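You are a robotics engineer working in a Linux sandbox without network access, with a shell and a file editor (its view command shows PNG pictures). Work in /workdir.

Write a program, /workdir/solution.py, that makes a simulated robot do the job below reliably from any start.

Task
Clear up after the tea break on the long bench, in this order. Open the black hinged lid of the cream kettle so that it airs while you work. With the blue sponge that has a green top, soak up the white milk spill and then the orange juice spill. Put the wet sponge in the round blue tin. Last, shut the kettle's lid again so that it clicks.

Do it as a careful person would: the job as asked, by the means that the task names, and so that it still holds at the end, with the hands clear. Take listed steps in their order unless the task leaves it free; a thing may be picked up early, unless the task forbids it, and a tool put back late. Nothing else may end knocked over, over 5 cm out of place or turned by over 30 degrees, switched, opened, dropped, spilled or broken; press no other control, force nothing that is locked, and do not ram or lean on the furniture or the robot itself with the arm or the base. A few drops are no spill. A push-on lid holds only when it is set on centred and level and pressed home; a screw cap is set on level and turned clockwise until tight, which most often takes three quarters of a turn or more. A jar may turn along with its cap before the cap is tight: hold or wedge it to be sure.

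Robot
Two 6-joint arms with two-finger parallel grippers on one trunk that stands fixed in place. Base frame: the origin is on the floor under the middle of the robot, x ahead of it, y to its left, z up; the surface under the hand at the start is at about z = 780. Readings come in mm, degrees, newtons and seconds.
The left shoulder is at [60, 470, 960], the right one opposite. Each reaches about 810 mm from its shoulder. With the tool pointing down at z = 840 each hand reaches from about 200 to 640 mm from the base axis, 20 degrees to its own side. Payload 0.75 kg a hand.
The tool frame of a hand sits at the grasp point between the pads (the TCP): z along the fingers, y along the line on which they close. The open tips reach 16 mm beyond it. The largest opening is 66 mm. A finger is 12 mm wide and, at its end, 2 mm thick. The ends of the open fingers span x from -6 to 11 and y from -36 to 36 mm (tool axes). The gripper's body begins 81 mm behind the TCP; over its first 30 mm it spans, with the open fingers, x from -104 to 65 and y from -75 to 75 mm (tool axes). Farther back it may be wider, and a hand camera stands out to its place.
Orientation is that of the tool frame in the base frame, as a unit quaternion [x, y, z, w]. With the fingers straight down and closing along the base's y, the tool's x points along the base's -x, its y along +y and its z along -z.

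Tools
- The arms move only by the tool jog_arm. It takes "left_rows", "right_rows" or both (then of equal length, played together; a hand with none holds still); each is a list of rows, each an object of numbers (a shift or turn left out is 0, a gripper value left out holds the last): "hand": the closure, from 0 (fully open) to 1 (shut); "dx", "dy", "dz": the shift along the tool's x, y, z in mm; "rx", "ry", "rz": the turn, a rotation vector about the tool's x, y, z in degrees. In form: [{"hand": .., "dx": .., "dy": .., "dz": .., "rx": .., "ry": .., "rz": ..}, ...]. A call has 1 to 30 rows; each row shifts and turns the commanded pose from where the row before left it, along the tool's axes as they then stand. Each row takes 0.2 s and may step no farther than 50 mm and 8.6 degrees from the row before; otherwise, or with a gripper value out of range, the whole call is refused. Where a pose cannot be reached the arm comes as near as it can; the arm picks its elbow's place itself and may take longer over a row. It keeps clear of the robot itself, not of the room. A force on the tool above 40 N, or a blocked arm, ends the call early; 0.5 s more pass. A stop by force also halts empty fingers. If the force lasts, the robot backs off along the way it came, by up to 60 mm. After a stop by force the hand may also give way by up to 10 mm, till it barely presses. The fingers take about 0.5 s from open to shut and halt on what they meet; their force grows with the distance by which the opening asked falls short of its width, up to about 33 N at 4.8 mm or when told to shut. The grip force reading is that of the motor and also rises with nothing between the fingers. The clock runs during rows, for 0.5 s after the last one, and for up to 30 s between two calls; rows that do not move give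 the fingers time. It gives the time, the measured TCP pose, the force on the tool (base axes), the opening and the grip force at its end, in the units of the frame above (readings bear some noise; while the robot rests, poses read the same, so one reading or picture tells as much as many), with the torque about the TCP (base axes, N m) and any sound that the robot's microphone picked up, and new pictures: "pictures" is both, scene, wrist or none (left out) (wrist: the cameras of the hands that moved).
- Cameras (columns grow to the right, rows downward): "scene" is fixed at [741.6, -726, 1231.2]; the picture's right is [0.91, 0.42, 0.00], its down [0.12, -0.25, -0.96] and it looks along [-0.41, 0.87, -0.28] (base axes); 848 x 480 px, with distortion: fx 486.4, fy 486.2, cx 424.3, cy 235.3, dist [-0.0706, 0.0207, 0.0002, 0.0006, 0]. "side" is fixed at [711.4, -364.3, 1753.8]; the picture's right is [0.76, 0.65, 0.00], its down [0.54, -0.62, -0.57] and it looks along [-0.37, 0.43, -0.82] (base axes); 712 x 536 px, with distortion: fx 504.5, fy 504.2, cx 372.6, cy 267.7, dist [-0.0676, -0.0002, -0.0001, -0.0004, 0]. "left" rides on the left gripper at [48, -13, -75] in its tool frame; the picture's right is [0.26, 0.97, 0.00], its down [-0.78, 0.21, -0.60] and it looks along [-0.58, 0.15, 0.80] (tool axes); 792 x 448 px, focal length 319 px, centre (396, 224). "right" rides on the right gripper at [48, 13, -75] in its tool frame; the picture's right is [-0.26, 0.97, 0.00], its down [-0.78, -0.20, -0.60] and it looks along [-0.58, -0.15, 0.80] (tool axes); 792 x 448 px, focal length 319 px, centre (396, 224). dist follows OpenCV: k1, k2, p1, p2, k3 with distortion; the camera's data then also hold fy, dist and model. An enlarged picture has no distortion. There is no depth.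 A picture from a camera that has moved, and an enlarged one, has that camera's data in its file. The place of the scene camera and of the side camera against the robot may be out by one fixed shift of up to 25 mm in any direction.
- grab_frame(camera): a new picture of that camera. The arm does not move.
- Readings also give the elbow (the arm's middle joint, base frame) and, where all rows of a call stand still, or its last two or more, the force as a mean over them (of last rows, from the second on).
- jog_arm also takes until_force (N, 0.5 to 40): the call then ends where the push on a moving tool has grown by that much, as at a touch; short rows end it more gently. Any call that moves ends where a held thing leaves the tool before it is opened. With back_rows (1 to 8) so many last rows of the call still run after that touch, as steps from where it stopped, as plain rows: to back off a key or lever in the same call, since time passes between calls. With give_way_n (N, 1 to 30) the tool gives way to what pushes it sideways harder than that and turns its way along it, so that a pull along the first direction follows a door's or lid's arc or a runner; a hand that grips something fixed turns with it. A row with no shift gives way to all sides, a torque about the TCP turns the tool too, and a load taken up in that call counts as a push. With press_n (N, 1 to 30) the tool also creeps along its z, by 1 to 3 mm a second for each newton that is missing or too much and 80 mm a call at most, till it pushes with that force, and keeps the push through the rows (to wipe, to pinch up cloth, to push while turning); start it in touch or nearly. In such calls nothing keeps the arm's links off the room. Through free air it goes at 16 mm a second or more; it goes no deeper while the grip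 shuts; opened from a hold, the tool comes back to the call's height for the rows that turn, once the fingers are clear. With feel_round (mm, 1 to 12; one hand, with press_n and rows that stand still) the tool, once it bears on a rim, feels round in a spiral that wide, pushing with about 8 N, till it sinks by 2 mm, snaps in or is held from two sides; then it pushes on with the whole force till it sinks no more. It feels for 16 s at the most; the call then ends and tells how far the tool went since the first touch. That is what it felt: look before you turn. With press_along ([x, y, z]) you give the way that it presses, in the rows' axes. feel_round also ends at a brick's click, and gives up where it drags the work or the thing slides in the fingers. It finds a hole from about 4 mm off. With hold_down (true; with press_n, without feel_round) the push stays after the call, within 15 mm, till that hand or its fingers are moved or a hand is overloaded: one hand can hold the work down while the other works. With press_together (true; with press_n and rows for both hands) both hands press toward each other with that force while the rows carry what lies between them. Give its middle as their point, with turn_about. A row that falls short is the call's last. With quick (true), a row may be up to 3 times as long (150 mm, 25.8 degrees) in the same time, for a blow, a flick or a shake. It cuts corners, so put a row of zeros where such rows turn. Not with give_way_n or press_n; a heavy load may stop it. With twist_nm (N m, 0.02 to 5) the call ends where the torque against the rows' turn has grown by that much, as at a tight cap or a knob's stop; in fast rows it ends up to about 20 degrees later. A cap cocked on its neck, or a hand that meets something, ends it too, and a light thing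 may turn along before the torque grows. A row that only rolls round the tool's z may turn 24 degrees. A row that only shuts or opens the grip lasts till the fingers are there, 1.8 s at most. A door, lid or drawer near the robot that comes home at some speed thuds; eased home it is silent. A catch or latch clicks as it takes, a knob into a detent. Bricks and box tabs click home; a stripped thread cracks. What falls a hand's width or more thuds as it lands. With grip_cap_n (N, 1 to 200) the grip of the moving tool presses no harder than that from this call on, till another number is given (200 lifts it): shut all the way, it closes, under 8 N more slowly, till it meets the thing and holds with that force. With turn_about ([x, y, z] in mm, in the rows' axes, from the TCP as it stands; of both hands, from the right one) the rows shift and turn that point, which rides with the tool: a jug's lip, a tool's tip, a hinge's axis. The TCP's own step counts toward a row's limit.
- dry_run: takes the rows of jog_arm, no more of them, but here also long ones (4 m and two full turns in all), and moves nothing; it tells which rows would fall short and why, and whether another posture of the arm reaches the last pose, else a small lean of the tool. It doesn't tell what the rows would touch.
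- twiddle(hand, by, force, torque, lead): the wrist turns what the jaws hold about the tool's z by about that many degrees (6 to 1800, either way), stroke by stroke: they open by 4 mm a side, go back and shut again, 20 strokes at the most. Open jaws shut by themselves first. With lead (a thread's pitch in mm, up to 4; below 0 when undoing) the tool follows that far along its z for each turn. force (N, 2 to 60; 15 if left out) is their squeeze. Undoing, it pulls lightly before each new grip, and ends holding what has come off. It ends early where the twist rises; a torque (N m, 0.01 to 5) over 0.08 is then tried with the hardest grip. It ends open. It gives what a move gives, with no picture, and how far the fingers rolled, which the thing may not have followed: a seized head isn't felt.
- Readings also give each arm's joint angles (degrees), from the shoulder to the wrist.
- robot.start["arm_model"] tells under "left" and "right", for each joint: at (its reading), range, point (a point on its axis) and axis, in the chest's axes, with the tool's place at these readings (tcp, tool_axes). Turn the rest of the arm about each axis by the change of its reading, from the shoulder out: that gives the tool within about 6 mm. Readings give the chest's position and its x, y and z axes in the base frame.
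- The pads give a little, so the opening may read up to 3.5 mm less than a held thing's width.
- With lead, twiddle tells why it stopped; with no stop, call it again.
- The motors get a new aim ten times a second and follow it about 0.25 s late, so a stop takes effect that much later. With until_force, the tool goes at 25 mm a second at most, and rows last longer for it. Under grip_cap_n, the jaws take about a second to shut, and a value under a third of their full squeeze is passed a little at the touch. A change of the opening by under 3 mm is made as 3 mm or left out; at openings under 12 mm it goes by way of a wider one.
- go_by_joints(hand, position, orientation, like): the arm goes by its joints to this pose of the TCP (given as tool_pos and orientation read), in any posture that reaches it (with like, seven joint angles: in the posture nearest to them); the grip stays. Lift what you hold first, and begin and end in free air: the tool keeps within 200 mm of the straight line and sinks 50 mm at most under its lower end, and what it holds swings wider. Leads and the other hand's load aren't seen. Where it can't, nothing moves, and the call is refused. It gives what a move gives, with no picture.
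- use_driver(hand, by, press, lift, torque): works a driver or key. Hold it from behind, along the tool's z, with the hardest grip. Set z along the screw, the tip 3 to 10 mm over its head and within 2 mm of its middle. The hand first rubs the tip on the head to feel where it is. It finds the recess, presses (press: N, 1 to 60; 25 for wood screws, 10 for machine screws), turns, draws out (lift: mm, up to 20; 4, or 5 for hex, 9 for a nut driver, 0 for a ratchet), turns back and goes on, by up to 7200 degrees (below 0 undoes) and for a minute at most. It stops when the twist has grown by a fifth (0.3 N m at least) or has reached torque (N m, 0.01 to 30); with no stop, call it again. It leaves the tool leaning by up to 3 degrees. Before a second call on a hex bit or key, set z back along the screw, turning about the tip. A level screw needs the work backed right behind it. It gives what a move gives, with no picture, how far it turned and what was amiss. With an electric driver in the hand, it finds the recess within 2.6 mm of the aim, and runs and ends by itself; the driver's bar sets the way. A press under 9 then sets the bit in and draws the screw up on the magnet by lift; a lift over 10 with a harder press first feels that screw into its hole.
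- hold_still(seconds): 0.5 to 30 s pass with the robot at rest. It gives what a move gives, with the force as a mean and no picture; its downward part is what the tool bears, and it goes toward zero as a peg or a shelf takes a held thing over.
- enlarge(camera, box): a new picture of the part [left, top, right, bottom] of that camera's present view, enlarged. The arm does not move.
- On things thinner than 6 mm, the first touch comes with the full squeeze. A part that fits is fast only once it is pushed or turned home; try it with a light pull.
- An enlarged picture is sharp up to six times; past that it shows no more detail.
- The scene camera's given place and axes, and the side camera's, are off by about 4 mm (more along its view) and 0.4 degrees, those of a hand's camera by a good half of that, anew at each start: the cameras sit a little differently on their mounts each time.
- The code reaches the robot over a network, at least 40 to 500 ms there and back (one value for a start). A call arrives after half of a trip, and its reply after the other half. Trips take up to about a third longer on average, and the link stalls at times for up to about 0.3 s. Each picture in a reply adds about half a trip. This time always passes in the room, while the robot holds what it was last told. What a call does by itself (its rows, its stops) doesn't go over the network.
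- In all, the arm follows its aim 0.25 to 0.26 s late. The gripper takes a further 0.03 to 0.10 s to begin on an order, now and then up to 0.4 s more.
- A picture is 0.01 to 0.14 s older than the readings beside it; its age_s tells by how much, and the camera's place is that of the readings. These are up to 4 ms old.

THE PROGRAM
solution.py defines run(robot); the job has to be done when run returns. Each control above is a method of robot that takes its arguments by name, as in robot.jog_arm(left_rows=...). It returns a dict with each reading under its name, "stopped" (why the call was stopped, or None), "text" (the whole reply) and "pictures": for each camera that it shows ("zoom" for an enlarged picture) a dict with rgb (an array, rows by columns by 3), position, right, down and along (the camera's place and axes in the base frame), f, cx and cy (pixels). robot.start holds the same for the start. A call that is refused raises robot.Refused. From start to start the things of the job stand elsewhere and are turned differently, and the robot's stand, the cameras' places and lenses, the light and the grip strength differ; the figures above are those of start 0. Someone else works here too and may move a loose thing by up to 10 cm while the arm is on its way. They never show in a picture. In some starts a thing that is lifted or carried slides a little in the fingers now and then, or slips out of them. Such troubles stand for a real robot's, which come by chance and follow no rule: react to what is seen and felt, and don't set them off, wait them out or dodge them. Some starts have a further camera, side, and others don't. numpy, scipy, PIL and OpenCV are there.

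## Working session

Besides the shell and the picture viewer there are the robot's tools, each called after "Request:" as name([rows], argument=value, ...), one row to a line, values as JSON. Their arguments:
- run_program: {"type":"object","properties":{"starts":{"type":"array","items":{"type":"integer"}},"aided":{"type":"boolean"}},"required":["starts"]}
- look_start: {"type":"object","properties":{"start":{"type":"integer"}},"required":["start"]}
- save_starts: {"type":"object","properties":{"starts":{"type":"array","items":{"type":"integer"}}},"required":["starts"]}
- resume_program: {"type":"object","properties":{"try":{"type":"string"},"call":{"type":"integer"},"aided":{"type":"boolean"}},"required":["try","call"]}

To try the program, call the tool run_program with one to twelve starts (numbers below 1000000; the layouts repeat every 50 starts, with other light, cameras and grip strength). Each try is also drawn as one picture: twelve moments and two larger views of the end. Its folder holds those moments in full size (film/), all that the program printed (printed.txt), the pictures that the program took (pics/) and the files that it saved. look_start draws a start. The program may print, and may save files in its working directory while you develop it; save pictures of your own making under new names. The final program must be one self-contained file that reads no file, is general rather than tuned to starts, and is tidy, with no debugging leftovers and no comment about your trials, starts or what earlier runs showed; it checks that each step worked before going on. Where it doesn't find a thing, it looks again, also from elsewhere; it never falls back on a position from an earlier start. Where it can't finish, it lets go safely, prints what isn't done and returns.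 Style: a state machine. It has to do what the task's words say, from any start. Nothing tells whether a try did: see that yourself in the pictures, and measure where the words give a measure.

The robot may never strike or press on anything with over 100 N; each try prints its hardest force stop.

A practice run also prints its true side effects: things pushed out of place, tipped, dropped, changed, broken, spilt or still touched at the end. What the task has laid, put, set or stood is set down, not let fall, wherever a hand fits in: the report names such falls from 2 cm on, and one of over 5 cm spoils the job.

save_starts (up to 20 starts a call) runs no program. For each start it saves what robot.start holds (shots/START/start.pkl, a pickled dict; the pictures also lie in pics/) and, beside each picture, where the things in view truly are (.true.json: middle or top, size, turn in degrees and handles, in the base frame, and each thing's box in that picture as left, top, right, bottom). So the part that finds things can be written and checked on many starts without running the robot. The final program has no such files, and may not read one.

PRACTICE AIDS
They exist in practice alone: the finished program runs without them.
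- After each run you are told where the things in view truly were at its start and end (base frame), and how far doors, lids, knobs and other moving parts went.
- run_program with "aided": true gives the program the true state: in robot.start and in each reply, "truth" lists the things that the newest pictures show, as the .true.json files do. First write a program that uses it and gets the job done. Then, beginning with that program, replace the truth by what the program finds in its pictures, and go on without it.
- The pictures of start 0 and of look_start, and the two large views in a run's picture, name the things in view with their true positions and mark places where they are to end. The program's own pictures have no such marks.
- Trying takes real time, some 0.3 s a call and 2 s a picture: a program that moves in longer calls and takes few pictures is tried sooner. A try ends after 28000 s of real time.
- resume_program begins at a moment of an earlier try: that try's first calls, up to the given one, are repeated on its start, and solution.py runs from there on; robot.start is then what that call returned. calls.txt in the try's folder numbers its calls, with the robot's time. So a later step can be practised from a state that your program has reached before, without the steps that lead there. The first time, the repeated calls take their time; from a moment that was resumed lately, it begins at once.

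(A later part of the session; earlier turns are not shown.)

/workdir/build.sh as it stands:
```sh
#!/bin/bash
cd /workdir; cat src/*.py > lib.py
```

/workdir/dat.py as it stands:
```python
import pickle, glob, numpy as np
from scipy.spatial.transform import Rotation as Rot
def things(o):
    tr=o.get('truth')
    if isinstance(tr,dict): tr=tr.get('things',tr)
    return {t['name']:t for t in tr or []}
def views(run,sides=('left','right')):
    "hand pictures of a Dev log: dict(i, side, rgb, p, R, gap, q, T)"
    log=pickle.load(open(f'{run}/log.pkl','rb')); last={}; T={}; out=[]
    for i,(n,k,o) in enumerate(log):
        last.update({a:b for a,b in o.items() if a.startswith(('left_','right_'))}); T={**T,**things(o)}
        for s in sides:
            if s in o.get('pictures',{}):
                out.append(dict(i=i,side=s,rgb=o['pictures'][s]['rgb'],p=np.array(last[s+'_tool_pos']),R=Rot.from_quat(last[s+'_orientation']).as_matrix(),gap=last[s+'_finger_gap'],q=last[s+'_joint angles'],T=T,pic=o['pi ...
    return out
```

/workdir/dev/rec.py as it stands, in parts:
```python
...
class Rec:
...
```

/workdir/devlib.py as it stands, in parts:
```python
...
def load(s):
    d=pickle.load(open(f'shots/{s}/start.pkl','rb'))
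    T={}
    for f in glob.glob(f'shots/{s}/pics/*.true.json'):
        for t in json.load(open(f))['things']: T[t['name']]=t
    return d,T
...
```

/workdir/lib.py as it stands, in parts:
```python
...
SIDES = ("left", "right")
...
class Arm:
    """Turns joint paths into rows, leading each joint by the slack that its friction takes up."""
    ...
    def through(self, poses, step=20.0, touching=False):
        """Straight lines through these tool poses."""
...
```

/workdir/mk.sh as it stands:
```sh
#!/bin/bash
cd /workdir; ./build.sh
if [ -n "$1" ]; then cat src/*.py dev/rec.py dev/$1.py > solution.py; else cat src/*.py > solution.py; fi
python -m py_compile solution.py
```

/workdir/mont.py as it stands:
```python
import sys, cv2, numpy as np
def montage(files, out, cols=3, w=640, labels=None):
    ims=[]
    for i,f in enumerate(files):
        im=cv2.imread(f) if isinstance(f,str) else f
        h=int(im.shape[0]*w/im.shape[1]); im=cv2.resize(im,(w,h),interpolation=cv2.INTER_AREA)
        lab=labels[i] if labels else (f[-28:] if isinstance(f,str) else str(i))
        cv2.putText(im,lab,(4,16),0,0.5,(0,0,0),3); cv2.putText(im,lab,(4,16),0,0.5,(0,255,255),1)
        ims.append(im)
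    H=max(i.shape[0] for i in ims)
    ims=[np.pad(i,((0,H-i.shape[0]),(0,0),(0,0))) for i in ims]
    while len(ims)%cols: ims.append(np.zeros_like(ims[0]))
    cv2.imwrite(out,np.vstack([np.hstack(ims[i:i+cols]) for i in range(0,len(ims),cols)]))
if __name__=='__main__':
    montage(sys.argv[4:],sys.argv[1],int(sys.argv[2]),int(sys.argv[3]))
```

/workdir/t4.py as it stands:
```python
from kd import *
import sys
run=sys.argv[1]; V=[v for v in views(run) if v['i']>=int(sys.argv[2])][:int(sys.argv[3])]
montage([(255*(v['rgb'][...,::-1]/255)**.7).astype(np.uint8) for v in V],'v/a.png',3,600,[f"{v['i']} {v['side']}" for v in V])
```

```bash
cd /workdir; for r in runs/016_*; do echo == $r; cat $r/notes.txt | cut -c1-170; done
```

```text
== runs/016_start0
[8] 18s tip [43.6 -0.5 186 ] | lid -0.00 [0 0 0] 0
[10] 27s levered | lid 7.20 [0 -3 0] 2
[20] 50s knob 23.00 | lid 2.90 [0 -4 0] 1
[22] 53s trial 0.77 0.61 | lid 17.00 [0 -4 0] 1
[23] 58s swung | lid 81.40 [1 -7 0] 4
[29] 72s tinfit [646.7 -158.1 780 -6 -0.1 0.6] 0.80 79 | lid 81.80 [1 -7 0] 4
[29] 72s stock r {juice: [99, 396]} T [265 101] S [-53 508] C [81 526] 
[31] 76s tinfit [648 -157.4 778.6 25.3 0.1 0.5] 0.81 133 
[31] 76s stock r {juice: [88, 406]} T [258 110] S [-61 519] C [73 555] 
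[33] 82s tinfit [641 -154 779.7 -9.3 0.5 1.4] 0.84 97 
[33] 82s stock r {juice: [76, 406]} T [246 111] S [-74 520] C [60 556] 
[35] 87s tinfit [647.7 -157.9 779.9 -4.6 0.6 0.3] 0.84 119 
[35] 87s stock r {juice: [94, 389]} T [264 95] S [-54 505] C [81 541] 
[37] 96s tinfit [639.3 -176.5 779.9 -27.6 -0.1 0.1] 0.57 16 
[37] 96s stock l {juice: [92, 389]} T [264 95] S [-62 496] C [93 547] 
[39] 102s tinfit [639.9 -167.4 783.4 2.4 0.5 0.8] 0.86 91 
[39] 102s stock r {juice: [93, 372]} T [261 85] S [-61 492] C [86 538] 
[41] 109s tinfit [641 -173.9 779.9 -0.8 -0.5 0.5] 0.71 29 
[41] 109s stock r {juice: [93, 372]} T [261 85] S [-61 492] C [86 538] 
[43] 113s tinfit [650.3 -150.5 778.7 -7  1.2 -1.3] 0.67 25 
[43] 113s stock l {juice: [93, 372]} T [261 85] S [-50 476] C [92 538] 
[43] 113s TROUBLE survey not found: milk [327 237 796] 
[45] 119s tinfit [644.5 -160.7 779.6 -11.5 0.2 0.4] 0.86 127 
[45] 119s stock r {juice: [92, 384], milk: [-13, 232]} T [259 89] S [-51 481] C [79 525] 
[47] 124s tinfit [643.8 -160.8 779.8 13.6 0.1 0.4] 0.86 113 
[47] 124s stock r {juice: [92, 384], milk: [-13, 233]} T [259 89] S [-57 498] C [79 525] 
[49] 130s tinfit [653.8 -152.4 780 -36.5 0.9 -1 ] 0.13 26 
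[49] 130s stock l {juice: [92, 384], milk: [-13, 233]} T [259 89] S [-57 493] C [85 555] 
[49] 130s pick left 15 99.47 -1 40.00 
[53] 142s sponge [327 239.4 777 99.9 0.1 -0.8] 0.79 167 [327 237 796] 
[58] 150s sponge [323.6 238.8 780.3 99.8 -1.2 2 ] 0.64 231 [327 237 796] 
[63] 156s sponge [324.5 239.5 779.6 99.8 -0.7 1.2] 0.66 229 [327 237 796] 
[65] 164s gripped 43.40 [321 237 796] 
[66] 166s lifted 39.30 [322 235 822] 
[67] 167s wipe milk [374.3 -18.3 780 ] -57.23 39.00 
[70] 187s wiped 39.40 -2.22 [343 -25 796] 
[73] 193s residue 0 
[74] 195s wipe juice [479.3 132.9 780 ] -38.80 39.00 
[77] 211s wiped 39.40 0.51 [459 112 797] 
[81] 221s residue 0 
[82] 222s over [344.3 11.7 780 ] 60 
[89] 238s opened [345 8 796] 
[91] 245s drawn off 0.00 [339 9 796] 
[94] 253s pick right 0 60.22 -1 40.00 
[98] 269s sponge [338 12.4 778.9 61.1 1 0.6] 0.91 131 [339 9 796] 
[103] 277s sponge [338.8 10.8 779.2 61 0.7 -0.5] 0.88 185 [339 9 796] 
[105] 280s sponge [339.1 10.9 779.4 61.2 0.7 -0.5] 0.88 193 [339 9 796] 
[107] 289s gripped 41.00 [335 11 796] 
[108] 291s lifted 35.00 [333 8 816] 
[109] 292s tin [646.2 -161.9 780 ] [645 -167 822] 13.56 [42.1 57.3 48.9 -47.8 62.8 -95.7] 
[113] 305s tinfit [643.8 -168.7 773.3 0.4 -0.1 -0.1] 0.81 121 
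[115] 311s low [645.3 -161.6 780 ] miss [0.5 -0.4 2.6] aim [622.4 -151.6 840.2] [627 -161 836] 
[116] 313s opened [645 -172 800] 
[118] 320s drawn off 0.00 [637 -168 800] 
[122] 328s tinfit [631.4 -151.8 781.6 -12.7 0.5 0 ] 0.89 141 
[133] 360s knob 23.10 | lid 81.70 [1 -7 0] 4
[134] 364s lowered | lid 10.30 [2 -6 0] 4
[147] 386s pressed 12 | lid -0.00 [2 -6 0] 4
== runs/016_start12
[8] 16s tip [43.6 0.1 186.6] | lid -0.00 [0 0 0] 0
[10] 24s levered | lid 6.80 [-1 -2 0] 2
[19] 44s knob 22.90 | lid 2.70 [0 -3 0] 1
[21] 48s trial 0.76 0.58 | lid 17.10 [0 -3 0] 1
[22] 52s swung | lid 80.50 [0 -3 0] 1
[28] 64s tinfit [538.2 -209.9 782.3 -4.3 -0.2 0.6] 0.84 75 | lid 82.00 [0 -3 0] 1
[28] 64s stock r {milk: [-7, 239], juice: [100, 390]} T [211 50] S [-10 539] C [93 646] 
[30] 72s tinfit [200 -650 780 0 0 0] 0.00 0 
[30] 72s stock l {milk: [-8, 239], juice: [99, 386]} T [211 50] S [-25 523] C [99 544] 
[30] 72s pick left 0 316.87 -1 40.00 
[33] 80s sponge [316.5 271.1 780.8 317.8 0.6 0.1] 0.88 213 [315 270 796] 
[35] 83s sponge [315.9 275.8 780.3 317.5 2.9 -2.3] 0.75 224 [315 270 796] 
[37] 90s gripped 41.80 [318 273 796] 
[38] 93s lifted 40.80 [318 273 823] 
[39] 94s wipe milk [323.2 -19.1 780 ] -81.71 34.66 
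[42] 110s wiped 38.50 -5.20 [288 -13 796] 
[45] 115s residue 0 
[46] 116s wipe juice [430.6 127.4 780 ] -42.75 39.00 
[49] 131s wiped 38.30 -0.47 [402 108 797] 
[52] 137s residue 0 
[53] 138s over [323.2 10.9 780 ] 40 
[57] 150s opened [317 6 796] 
[59] 157s drawn off 0.30 [302 22 806] 
[62] 160s pick right -20 201.96 -1 40.00 
[63] 166s TROUBLE pick_sponge the left arm stopped in row 11 (left hand): the held thing left the tool; the commanded pose is now the measured one [349 28 796] 
[65] 170s pick right 0 95.84 1 40.00 
[68] 180s sponge [347.8 30.4 778.3 96.2 1.6 0.6] 0.86 200 [349 28 796] 
[73] 186s sponge [347.9 25.3 777.7 95.7 -0.2 1.4] 0.91 148 [349 28 796] 
[75] 188s sponge [348.5 24.5 777.9 95.8 -0.4 0.5] 0.91 162 [349 28 796] 
[77] 195s gripped 42.00 [353 29 796] 
[78] 197s lifted 38.00 [353 28 817] 
[79] 198s tin [541.9 -208.5 780 ] [543 -211 822] 24.32 [16.9 43.2 72 35.5 64.1 54.3] 
[83] 210s tinfit [542.9 -214.5 777.8 -24.2 -0.3 1 ] 0.85 128 
[87] 216s low [543.9 -206.2 780 ] miss [1 0.8 3.5] aim [545.4 -203.5 832 ] [546 -199 825] 
[88] 218s opened [539 -189 800] 
[90] 225s drawn off 0.00 [539 -189 800] 
[94] 233s tinfit [540.2 -207.9 783.7 -21.4 0.3 0.9] 0.86 139 
[103] 253s knob 23.20 | lid 81.40 [1 -4 0] 1
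[104] 256s lowered | lid 8.80 [1 -4 0] 1
[114] 272s pressed 9 | lid -0.00 [1 -4 0] 1
== runs/016_start21
[9] 17s tip [44.1 1 186.9] | lid -0.00 [0 0 0] 0
[11] 26s levered | lid 7.00 [-1 -3 0] 2
[24] 50s knob 23.10 | lid 2.50 [0 -3 0] 1
[26] 53s trial 0.80 0.62 | lid 14.60 [0 -4 0] 1
[27] 57s swung | lid 81.50 [0 -4 0] 1
[33] 68s tinfit [611.4 -11.5 778.8 -72.9 -0.1 0.5] 0.77 132 | lid 81.80 [0 -4 0] 1
[33] 68s stock r {milk: [-21, 234], juice: [86, 390]} T [230 183] S [-37 467] C None 
[35] 74s tinfit [640.8 -11 780 -1.1 0.5 0.3] 0.73 36 
[35] 74s stock l {milk: [-21, 234], juice: [86, 390]} T [230 183] S [-32 444] C [69 534] 
[35] 74s pick left 0 174.21 1 40.00 
[39] 88s sponge [348.1 265.2 781.3 173.6 -1 1.9] 0.86 143 [355 256 796] 
[42] 94s sponge [349.3 259.4 780.1 173.7 -1 1.1] 0.89 150 [355 256 796] 
[44] 101s gripped 44.20 [355 259 796] 
[45] 103s lifted 38.40 [355 258 824] 
[46] 104s wipe milk [364.4 40.5 780 ] -34.67 38.67 
[49] 123s wiped 33.00 -0.99 [334 21 797] 
[53] 132s residue 0 
[54] 133s wipe juice [471.7 196.5 780 ] -43.59 38.83 
[57] 147s wiped 33.00 -1.54 [455 185 796] 
[61] 155s residue 0 
[62] 156s tin [615 -10.7 780 ] [622 -26 822] 23.80 [-43.3 61.4 39.7 11.2 40.2 160.7] 
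[65] 167s tinfit [611.4 -14.4 779 10.8 -0 0.5] 0.74 134 
[67] 172s low [614.6 -16.1 780 ] miss [2.7 -0.9 3.5] aim [605 -11.4 832.8] [610 -17 831] 
[68] 174s opened [625 -29 800] 
[70] 180s drawn off 0.00 [615 -22 800] 
[72] 183s tinfit [601.7 1.5 787 -13.3 1.1 -0.2] 0.84 135 
[81] 205s knob 23.10 | lid 81.50 [0 -4 0] 2
[82] 209s lowered | lid 11.30 [0 -4 0] 2
[95] 230s pressed 12 | lid 0.50 [0 -4 0] 2
```

```bash
cd /workdir && cat > dev/e1.py <<'EOF'
def run(robot):
    r=Rec(robot); arms={s:Arm(r,s) for s in SIDES}; a=arms['left']
    ims=[]
    def show(tag):
        o=r.jog_arm(left_rows=[{'dx':0}],pictures='both'); T=r.T.get('sponge')
        print(tag,a.position,a.gap,T['centre'],T['top_z'],(np.array(T['centre'])-a.position)@a.axes)
        ims.append(o['pictures']['left']['rgb'])
        p=o['pictures']['scene']; q=np.array(T['centre'])-p['position']; u=p['cx']+p['f']*(q@p['right'])/(q@p['along']); v=p['cy']+p['f']*(q@p['down'])/(q@p['along'])
        ims.append(r.enlarge(camera='scene',box=[int(u-60),int(v-40),int(u+60),int(v+28)])['pictures']['zoom']['rgb'])
    print(robot.start['pictures'].keys()); show('s')
    p,R=a.position,a.axes
    for d in (12,24,34):
        a.through([(p-d*R[:,2],R)],14,touching=True); show(d)
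    cv2.imwrite('m.png',np.vstack([np.hstack([cv2.resize((255*(i[...,::-1]/255)**.7).astype(np.uint8),(640,362)) for i in ims[k:k+2]]) for k in range(0,8,2)]))
EOF
./mk.sh e1
```

```text
(no output)
```

Request:
resume_program(try="runs/016_start12", call=57, aided=true)

```text
start 12: the program ran to its end; ended at 157 s after 11 calls; force stops 0; side effects: sink sponge is still touched; picture: runs/017_start12/film.png
truly, at the start (base frame, mm): kettle lid middle [330.0, -254.0, 979.0], turned to -0.0 degrees (shut 0.0, open 82.0); sponge middle [315.0, 270.0, 796.0]; biscuit tin middle [543.0, -211.0, 822.0], turned 87.0 degrees; kettle middle [330.0, -282.0, 878.0], turned -90.0 degrees; old television middle [623.0, 640.0, 1272.0], turned -90.0 degrees; kettle switch middle [233.0, -306.0, 802.0], turned to -0.0 degrees (shut 0.0, open 14.0); yellow pot middle [350.0, -440.0, 830.0], turned 180.0 degrees
truly, at the end (base frame, mm): kettle lid middle [331.0, -307.0, 1036.0], turned to 82.0 degrees (shut 0.0, open 82.0); sponge middle [315.0, 7.0, 801.0]; biscuit tin middle [543.0, -211.0, 822.0], turned 87.0 degrees; kettle middle [330.0, -285.0, 878.0], turned -89.0 degrees; kettle switch middle [234.0, -311.0, 802.0], turned to 0.0 degrees (shut 0.0, open 14.0)
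truly, parts that move: kettle lid turns from 0 (shut) to 82 (open) degrees: -0 at the start, -0 to 82 on the way, 82 at the end; kettle switch turns from 0 (shut) to 14 (open) degrees: -0 at the start, -0 to -0 on the way, 0 at the end
dict_keys([])
s [315.6   4.4 818.6] 66.0 [317.0, 6.0, 796.0] 812.0 [-2.8  0.6 22.5]
12 [315.    8.3 820.4] 66.0 [316.0, 8.0, 796.0] 812.0 [-1.2 -1.2 24.4]
24 [314.3   9.7 826.6] 66.0 [315.0, 10.0, 796.0] 812.0 [-1.4 -1.  30.6]
34 [314.6   9.2 835.7] 66.0 [315.0, 7.0, 801.0] 822.0 [ 0.3 -2.8 34.7]
```

View /workdir/runs/017_start12/m.png

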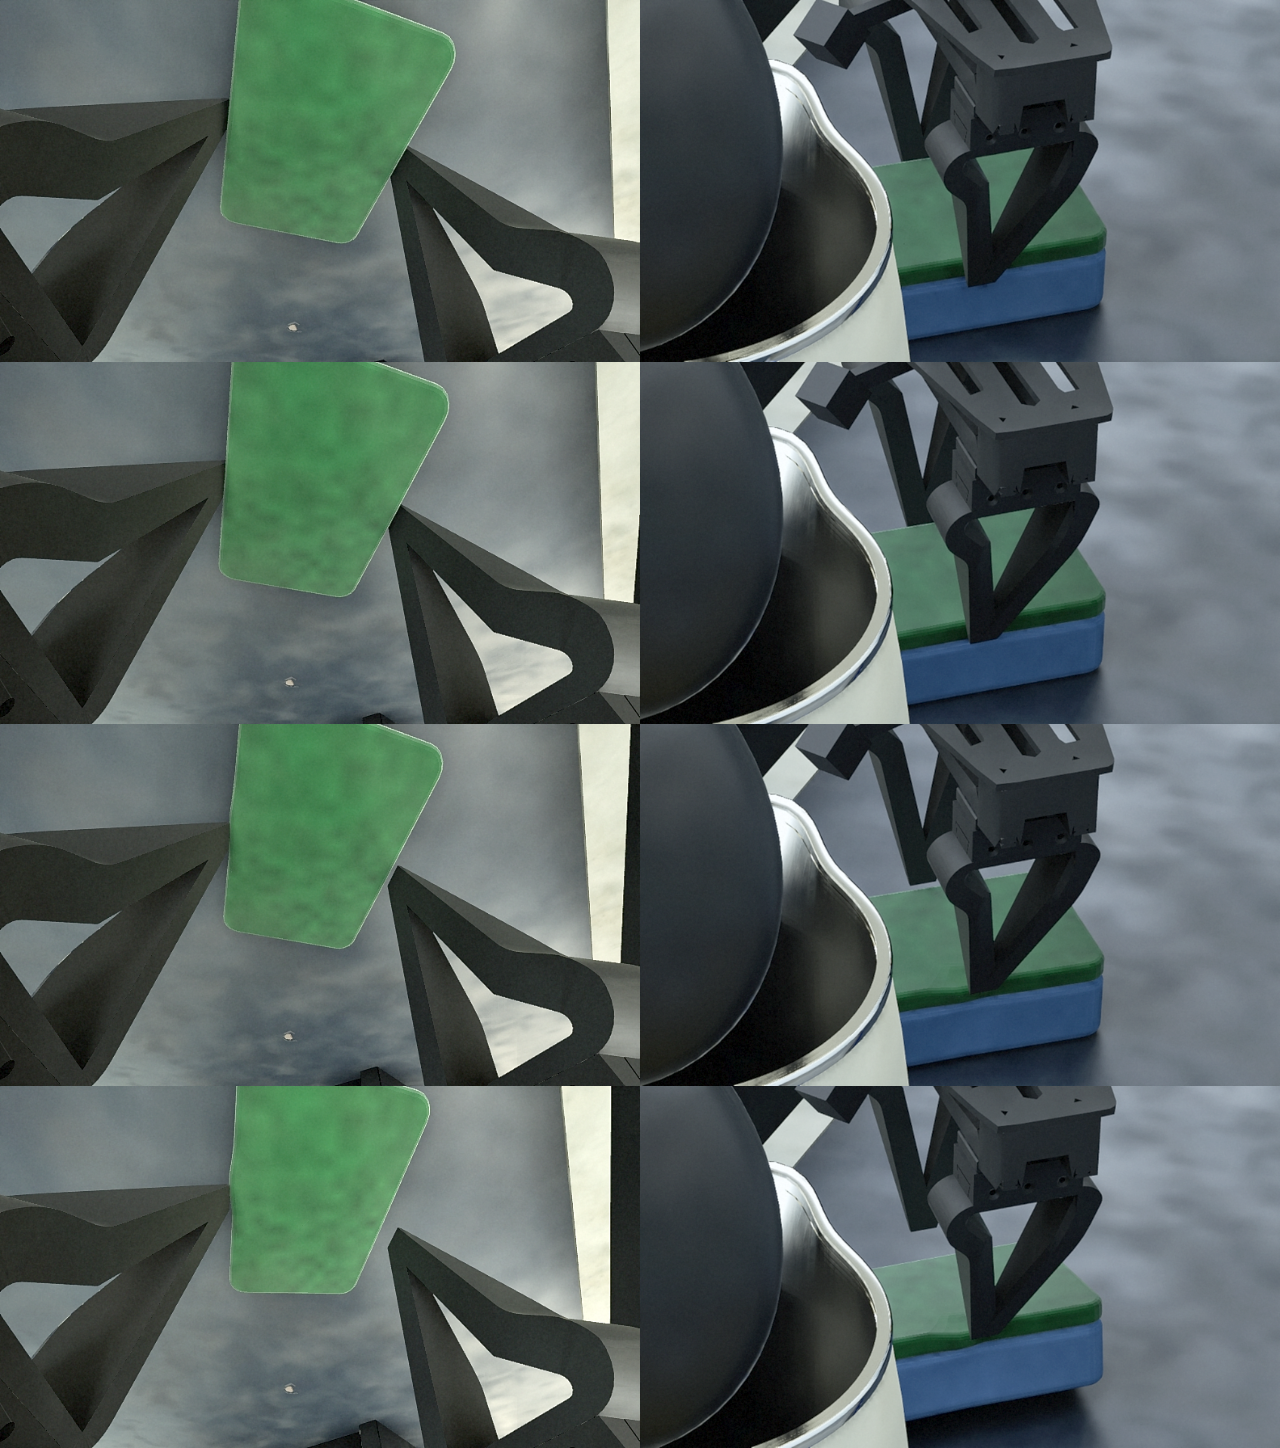

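```bash
cd /workdir && python t4.py runs/016_start0 28 9
```

```text
(no output)
```

View /workdir/v/a.png

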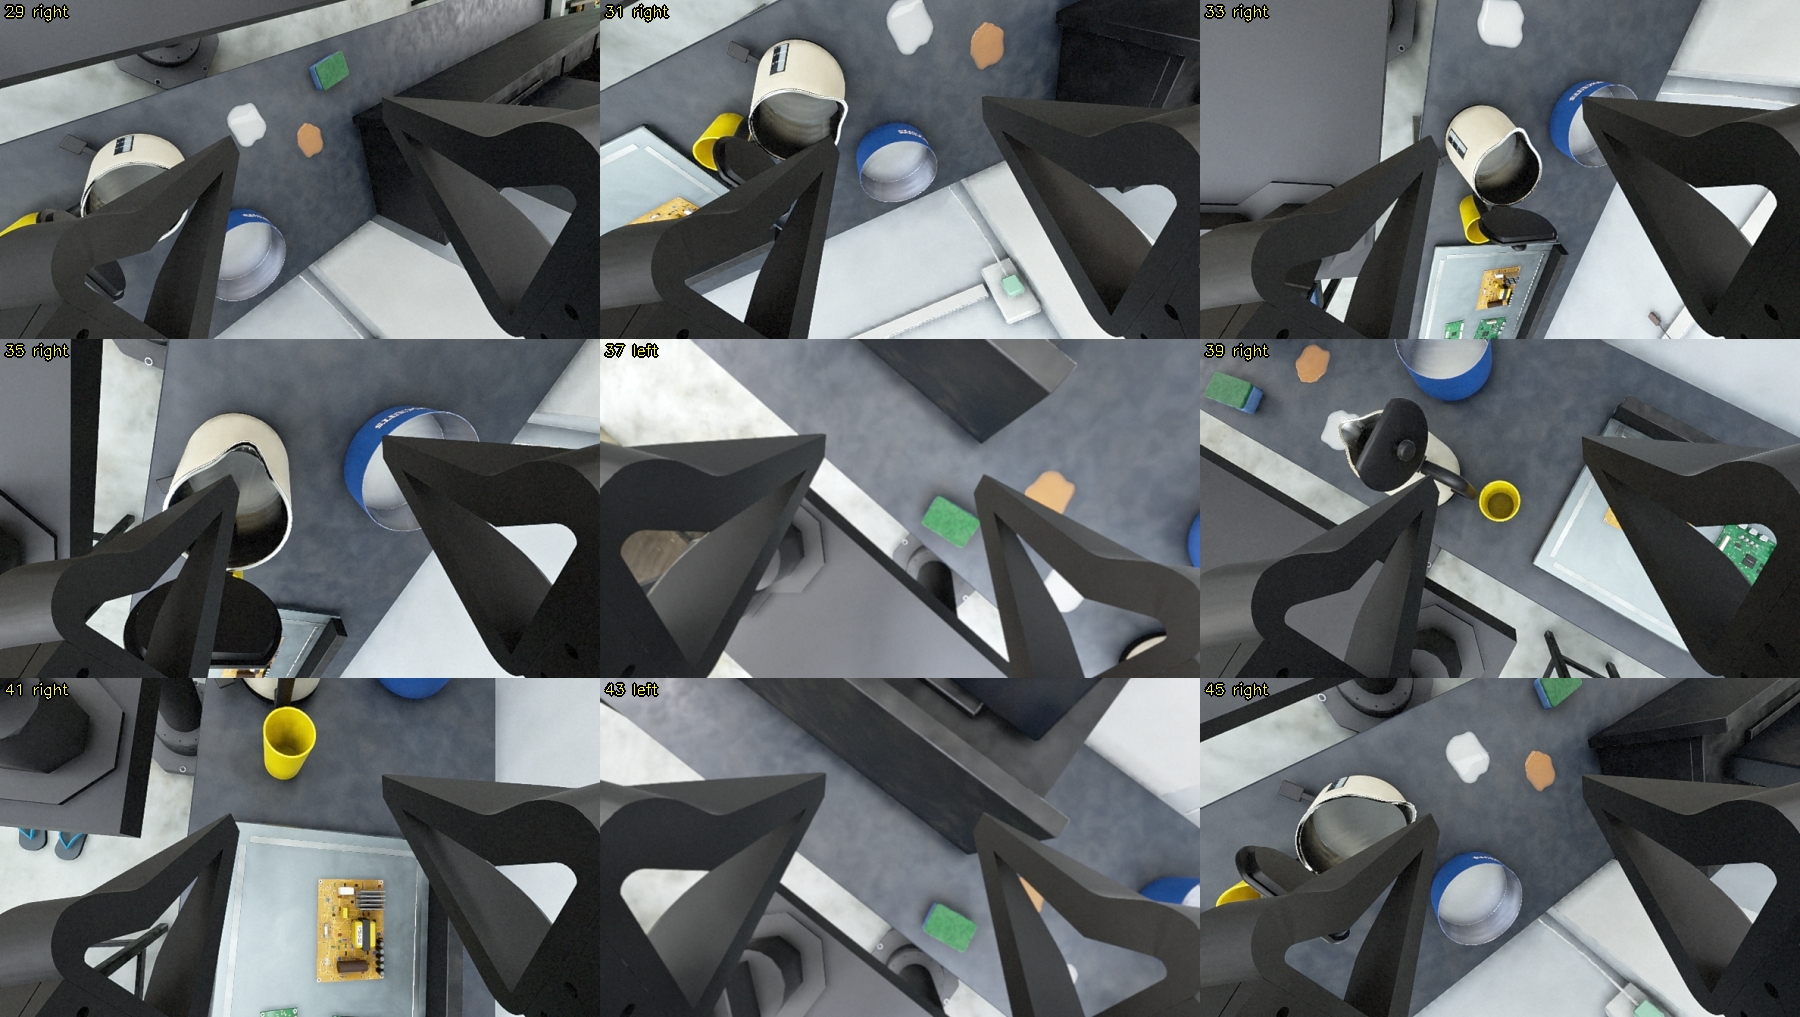

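```bash
cd /workdir && cat > t14.py <<'EOF'
from kd import *
import sys
run,side,a,b=sys.argv[1],sys.argv[2],int(sys.argv[3]),int(sys.argv[4])
log=pickle.load(open(f'{run}/log.pkl','rb'))
for i in range(a,min(b+1,len(log))):
    n,k,o=log[i]; T=things(o)
    if side+'_rows' not in k: continue
    R=Rot.from_quat(o[side+'_orientation']).as_matrix(); p=np.array(o[side+'_tool_pos'])
    ex=''
    if len(sys.argv)>5 and 'sponge' in T: ex=f"S {(np.array(T['sponge']['centre'])-p)@R}"
    elif 'kettle lid' in T: ex=f"lid {T['kettle lid']['now']}"
    print(i,len(k[side+'_rows']),p,o[side+'_finger_gap'],np.array(o[side+'_force']),ex,o.get('heard') or '',o['stopped'] or '')
EOF
python t14.py runs/016_start0 right 140 148; python t14.py runs/016_start21 right 88 96;  python t14.py runs/016_start0 right 105 118 s; python t14.py runs/016_start21 left 43 68 s
```

```text
140 1 [ 382.7 -249.8 1047.2] 45.2 [7.7 6.8 5.2] lid 2.9  
141 1 [ 383.  -249.8 1050.3] 45.2 [-2.1 -0.2 -8.6] lid 2.9  
142 1 [ 383.2 -249.9 1050.9] 45.2 [-2.   0.8 -9. ] lid 2.9  
143 1 [ 383.3 -250.5 1053.6] 0.0 [-0.1  0.4 -5. ] lid 2.9  
144 5 [ 382.9 -250.9 1025.6] 0.0 [14.4  9.2  4.3] lid 2.9  
145 1 [ 382.6 -250.9 1024.5] 0.0 [12.   8.6  8.4] lid 2.2  
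146 1 [ 382.7 -250.7 1024. ] 0.0 [ 9.7  5.8 11.8] lid 1.9  
147 1 [ 382.4 -249.9 1021.6] 0.0 [ 7.3  3.7 18. ] lid -0.0 click 
148 6 [ 382.  -251.9 1084.1] 0.0 [-12.8  -8.1  -9.9] lid -0.0  
88 1 [ 381.8 -192.3 1047.6] 45.2 [4.6 4.6 4.3] lid 2.8  
89 1 [ 382.6 -193.3 1049.9] 45.2 [-3.5 -3.5 -8.7] lid 2.8  
90 1 [ 382.6 -192.6 1051.3] 45.2 [-2.2 -4.3 -7.5] lid 2.8  
91 1 [ 382.8 -192.3 1052.3] 0.0 [-1.9 -1.9 -6. ] lid 2.8  
92 6 [ 383.  -190.6 1026.6] 0.0 [4.5 4.2 6.2] lid 2.8  
93 1 [ 382.4 -190.1 1023.9] 0.0 [ 7.1  4.2 11.1] lid 1.8  
94 1 [ 382.4 -190.  1023.6] 0.0 [ 3.5  4.2 12. ] lid 1.6  
95 1 [ 382.4 -189.5 1022.1] 0.0 [ 1.9  2.2 12.3] lid 0.5 click 
96 7 [ 381.8 -190.1 1086.8] 0.0 [-12.8 -12.6 -10.8] lid -0.0  
105 1 [355.9  -4.2 853. ] 65.6 [-8.9 -9.1 -4.8] S [-6.1  7.5 60.1]  
106 20 [338.8   8.3 816.5] 65.8 [2.6 5.3 6. ] S [-0.9  3.7 20.4]  
107 2 [338.4   8.  814.3] 41.0 [3.4 5.7 5.6] S [-1.8  4.7 18.2]  
108 4 [336.2   5.9 840.1] 35.0 [ 0.1 -0.6 -8.3] S [-1.6  4.2 24. ]  
109 2 [336.6   6.2 841.5] 33.8 [ 5.9  9.1 -6.4] S [-2.1  4.9 24.3]  
110 17 [ 622.2 -146.7  965.8] 33.8 [-18.1 -14.   -1.5] S [-2.9  0.6 22.8]  
114 1 [ 619.6 -145.9  960.7] 33.8 [4.3 2.9 4.4] S [-3.1  0.9 24. ]  
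115 10 [ 614.2 -153.3  855.5] 33.8 [-19.9 -16.6   4. ] S [-4.1  0.4 24.2]  
116 4 [ 616.  -155.   856.7] 65.3 [-12.  -11.8   4.2] S [-18.7  -0.6  63.2]  
117 5 [ 589.9 -143.4  869.9] 65.5 [22.  19.2 -6.1] S [-13.8  -2.5  86.7]  
118 2 [ 588.2 -144.8  871.8] 0.0 [ 9.   8.3 -4.8] S [-14.1  -5.1  88.6]  
43 17 [354.3 256.  811.4] 66.0 [ 1.8 -2.2  5.6] S [ 0.8 -2.2 14.4]  
44 2 [354.1 256.4 810.2] 44.2 [-4.7  2.6  4.8] S [-0.  -2.7 14.2]  
45 4 [354.  255.7 841.9] 38.4 [ 2.7 -2.7 -7.7] S [ 0.1 -2.4 17.9]  
46 2 [354.7 254.4 843.3] 34.3 [ 2.4 -3.6 -6.2] S [ 0.2 -2.8 19.3]  
47 22 [328.6  17.8 834.6] 32.6 [-9.2 16.7  0.9] S [ 1.5  5.8 18.5]  
48 30 [369.5  -8.  811.6] 33.0 [-11.3  20.9   3.8] S [ 1.9  6.6 14.4]  
49 27 [331.2  15.7 811.3] 33.0 [-7.1 17.7  5.4] S [ 1.3  6.2 14.1]  
50 4 [326.6  16.4 841.4] 32.6 [ 1.  -1.3 -6.7] S [ 1.1  5.4 19.3]  
51 7 [291.3 163.5 846.9] 32.6 [  8.1 -11.4  -4.7] S [ 0.5  4.7 18.8]  
54 2 [290.8 164.9 847. ] 32.6 [ 6.3 -9.3 -4.9] S [ 1.3  4.9 18.9]  
55 7 [446.9 177.6 838.4] 32.6 [-13.5   8.4   1. ] S [ 2.2  3.3 19.3]  
56 30 [493.3 183.5 811.2] 33.0 [-15.4   6.8   4.6] S [ 1.9  0.9 14.1]  
57 16 [452.5 180.7 810.6] 33.0 [14.9 -6.3  0.7] S [ 1.8  4.8 14.6]  
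58 4 [447.1 179.  843.5] 32.6 [ 0.9  0.3 -8.2] S [ 2.   2.8 19.4]  
59 6 [334.8 240.7 849.1] 32.6 [11.1 -8.1 -4.3] S [ 1.5  4.  19. ]  
62 2 [334.2 241.2 849.4] 32.6 [ 8.  -6.6 -4.6] S [ 1.5  3.4 19.3]  
63 25 [601.6 -15.8 958.5] 32.6 [-21.7  21.2  -3.1] S [-3.7 -4.4 22.5]  
66 1 [600.5 -19.3 955.5] 32.6 [-21.1  21.5  -2.5] S [-4.2 -4.1 21.8]  
67 11 [597.7 -14.3 850.2] 32.6 [-2.3  2.4  3.8] S [-3.8 -4.9 22.1]  
68 4 [598.7 -15.7 851. ] 65.3 [ 12.5 -13.1   5.1] S [-12.8  -4.8  57.3]  
```

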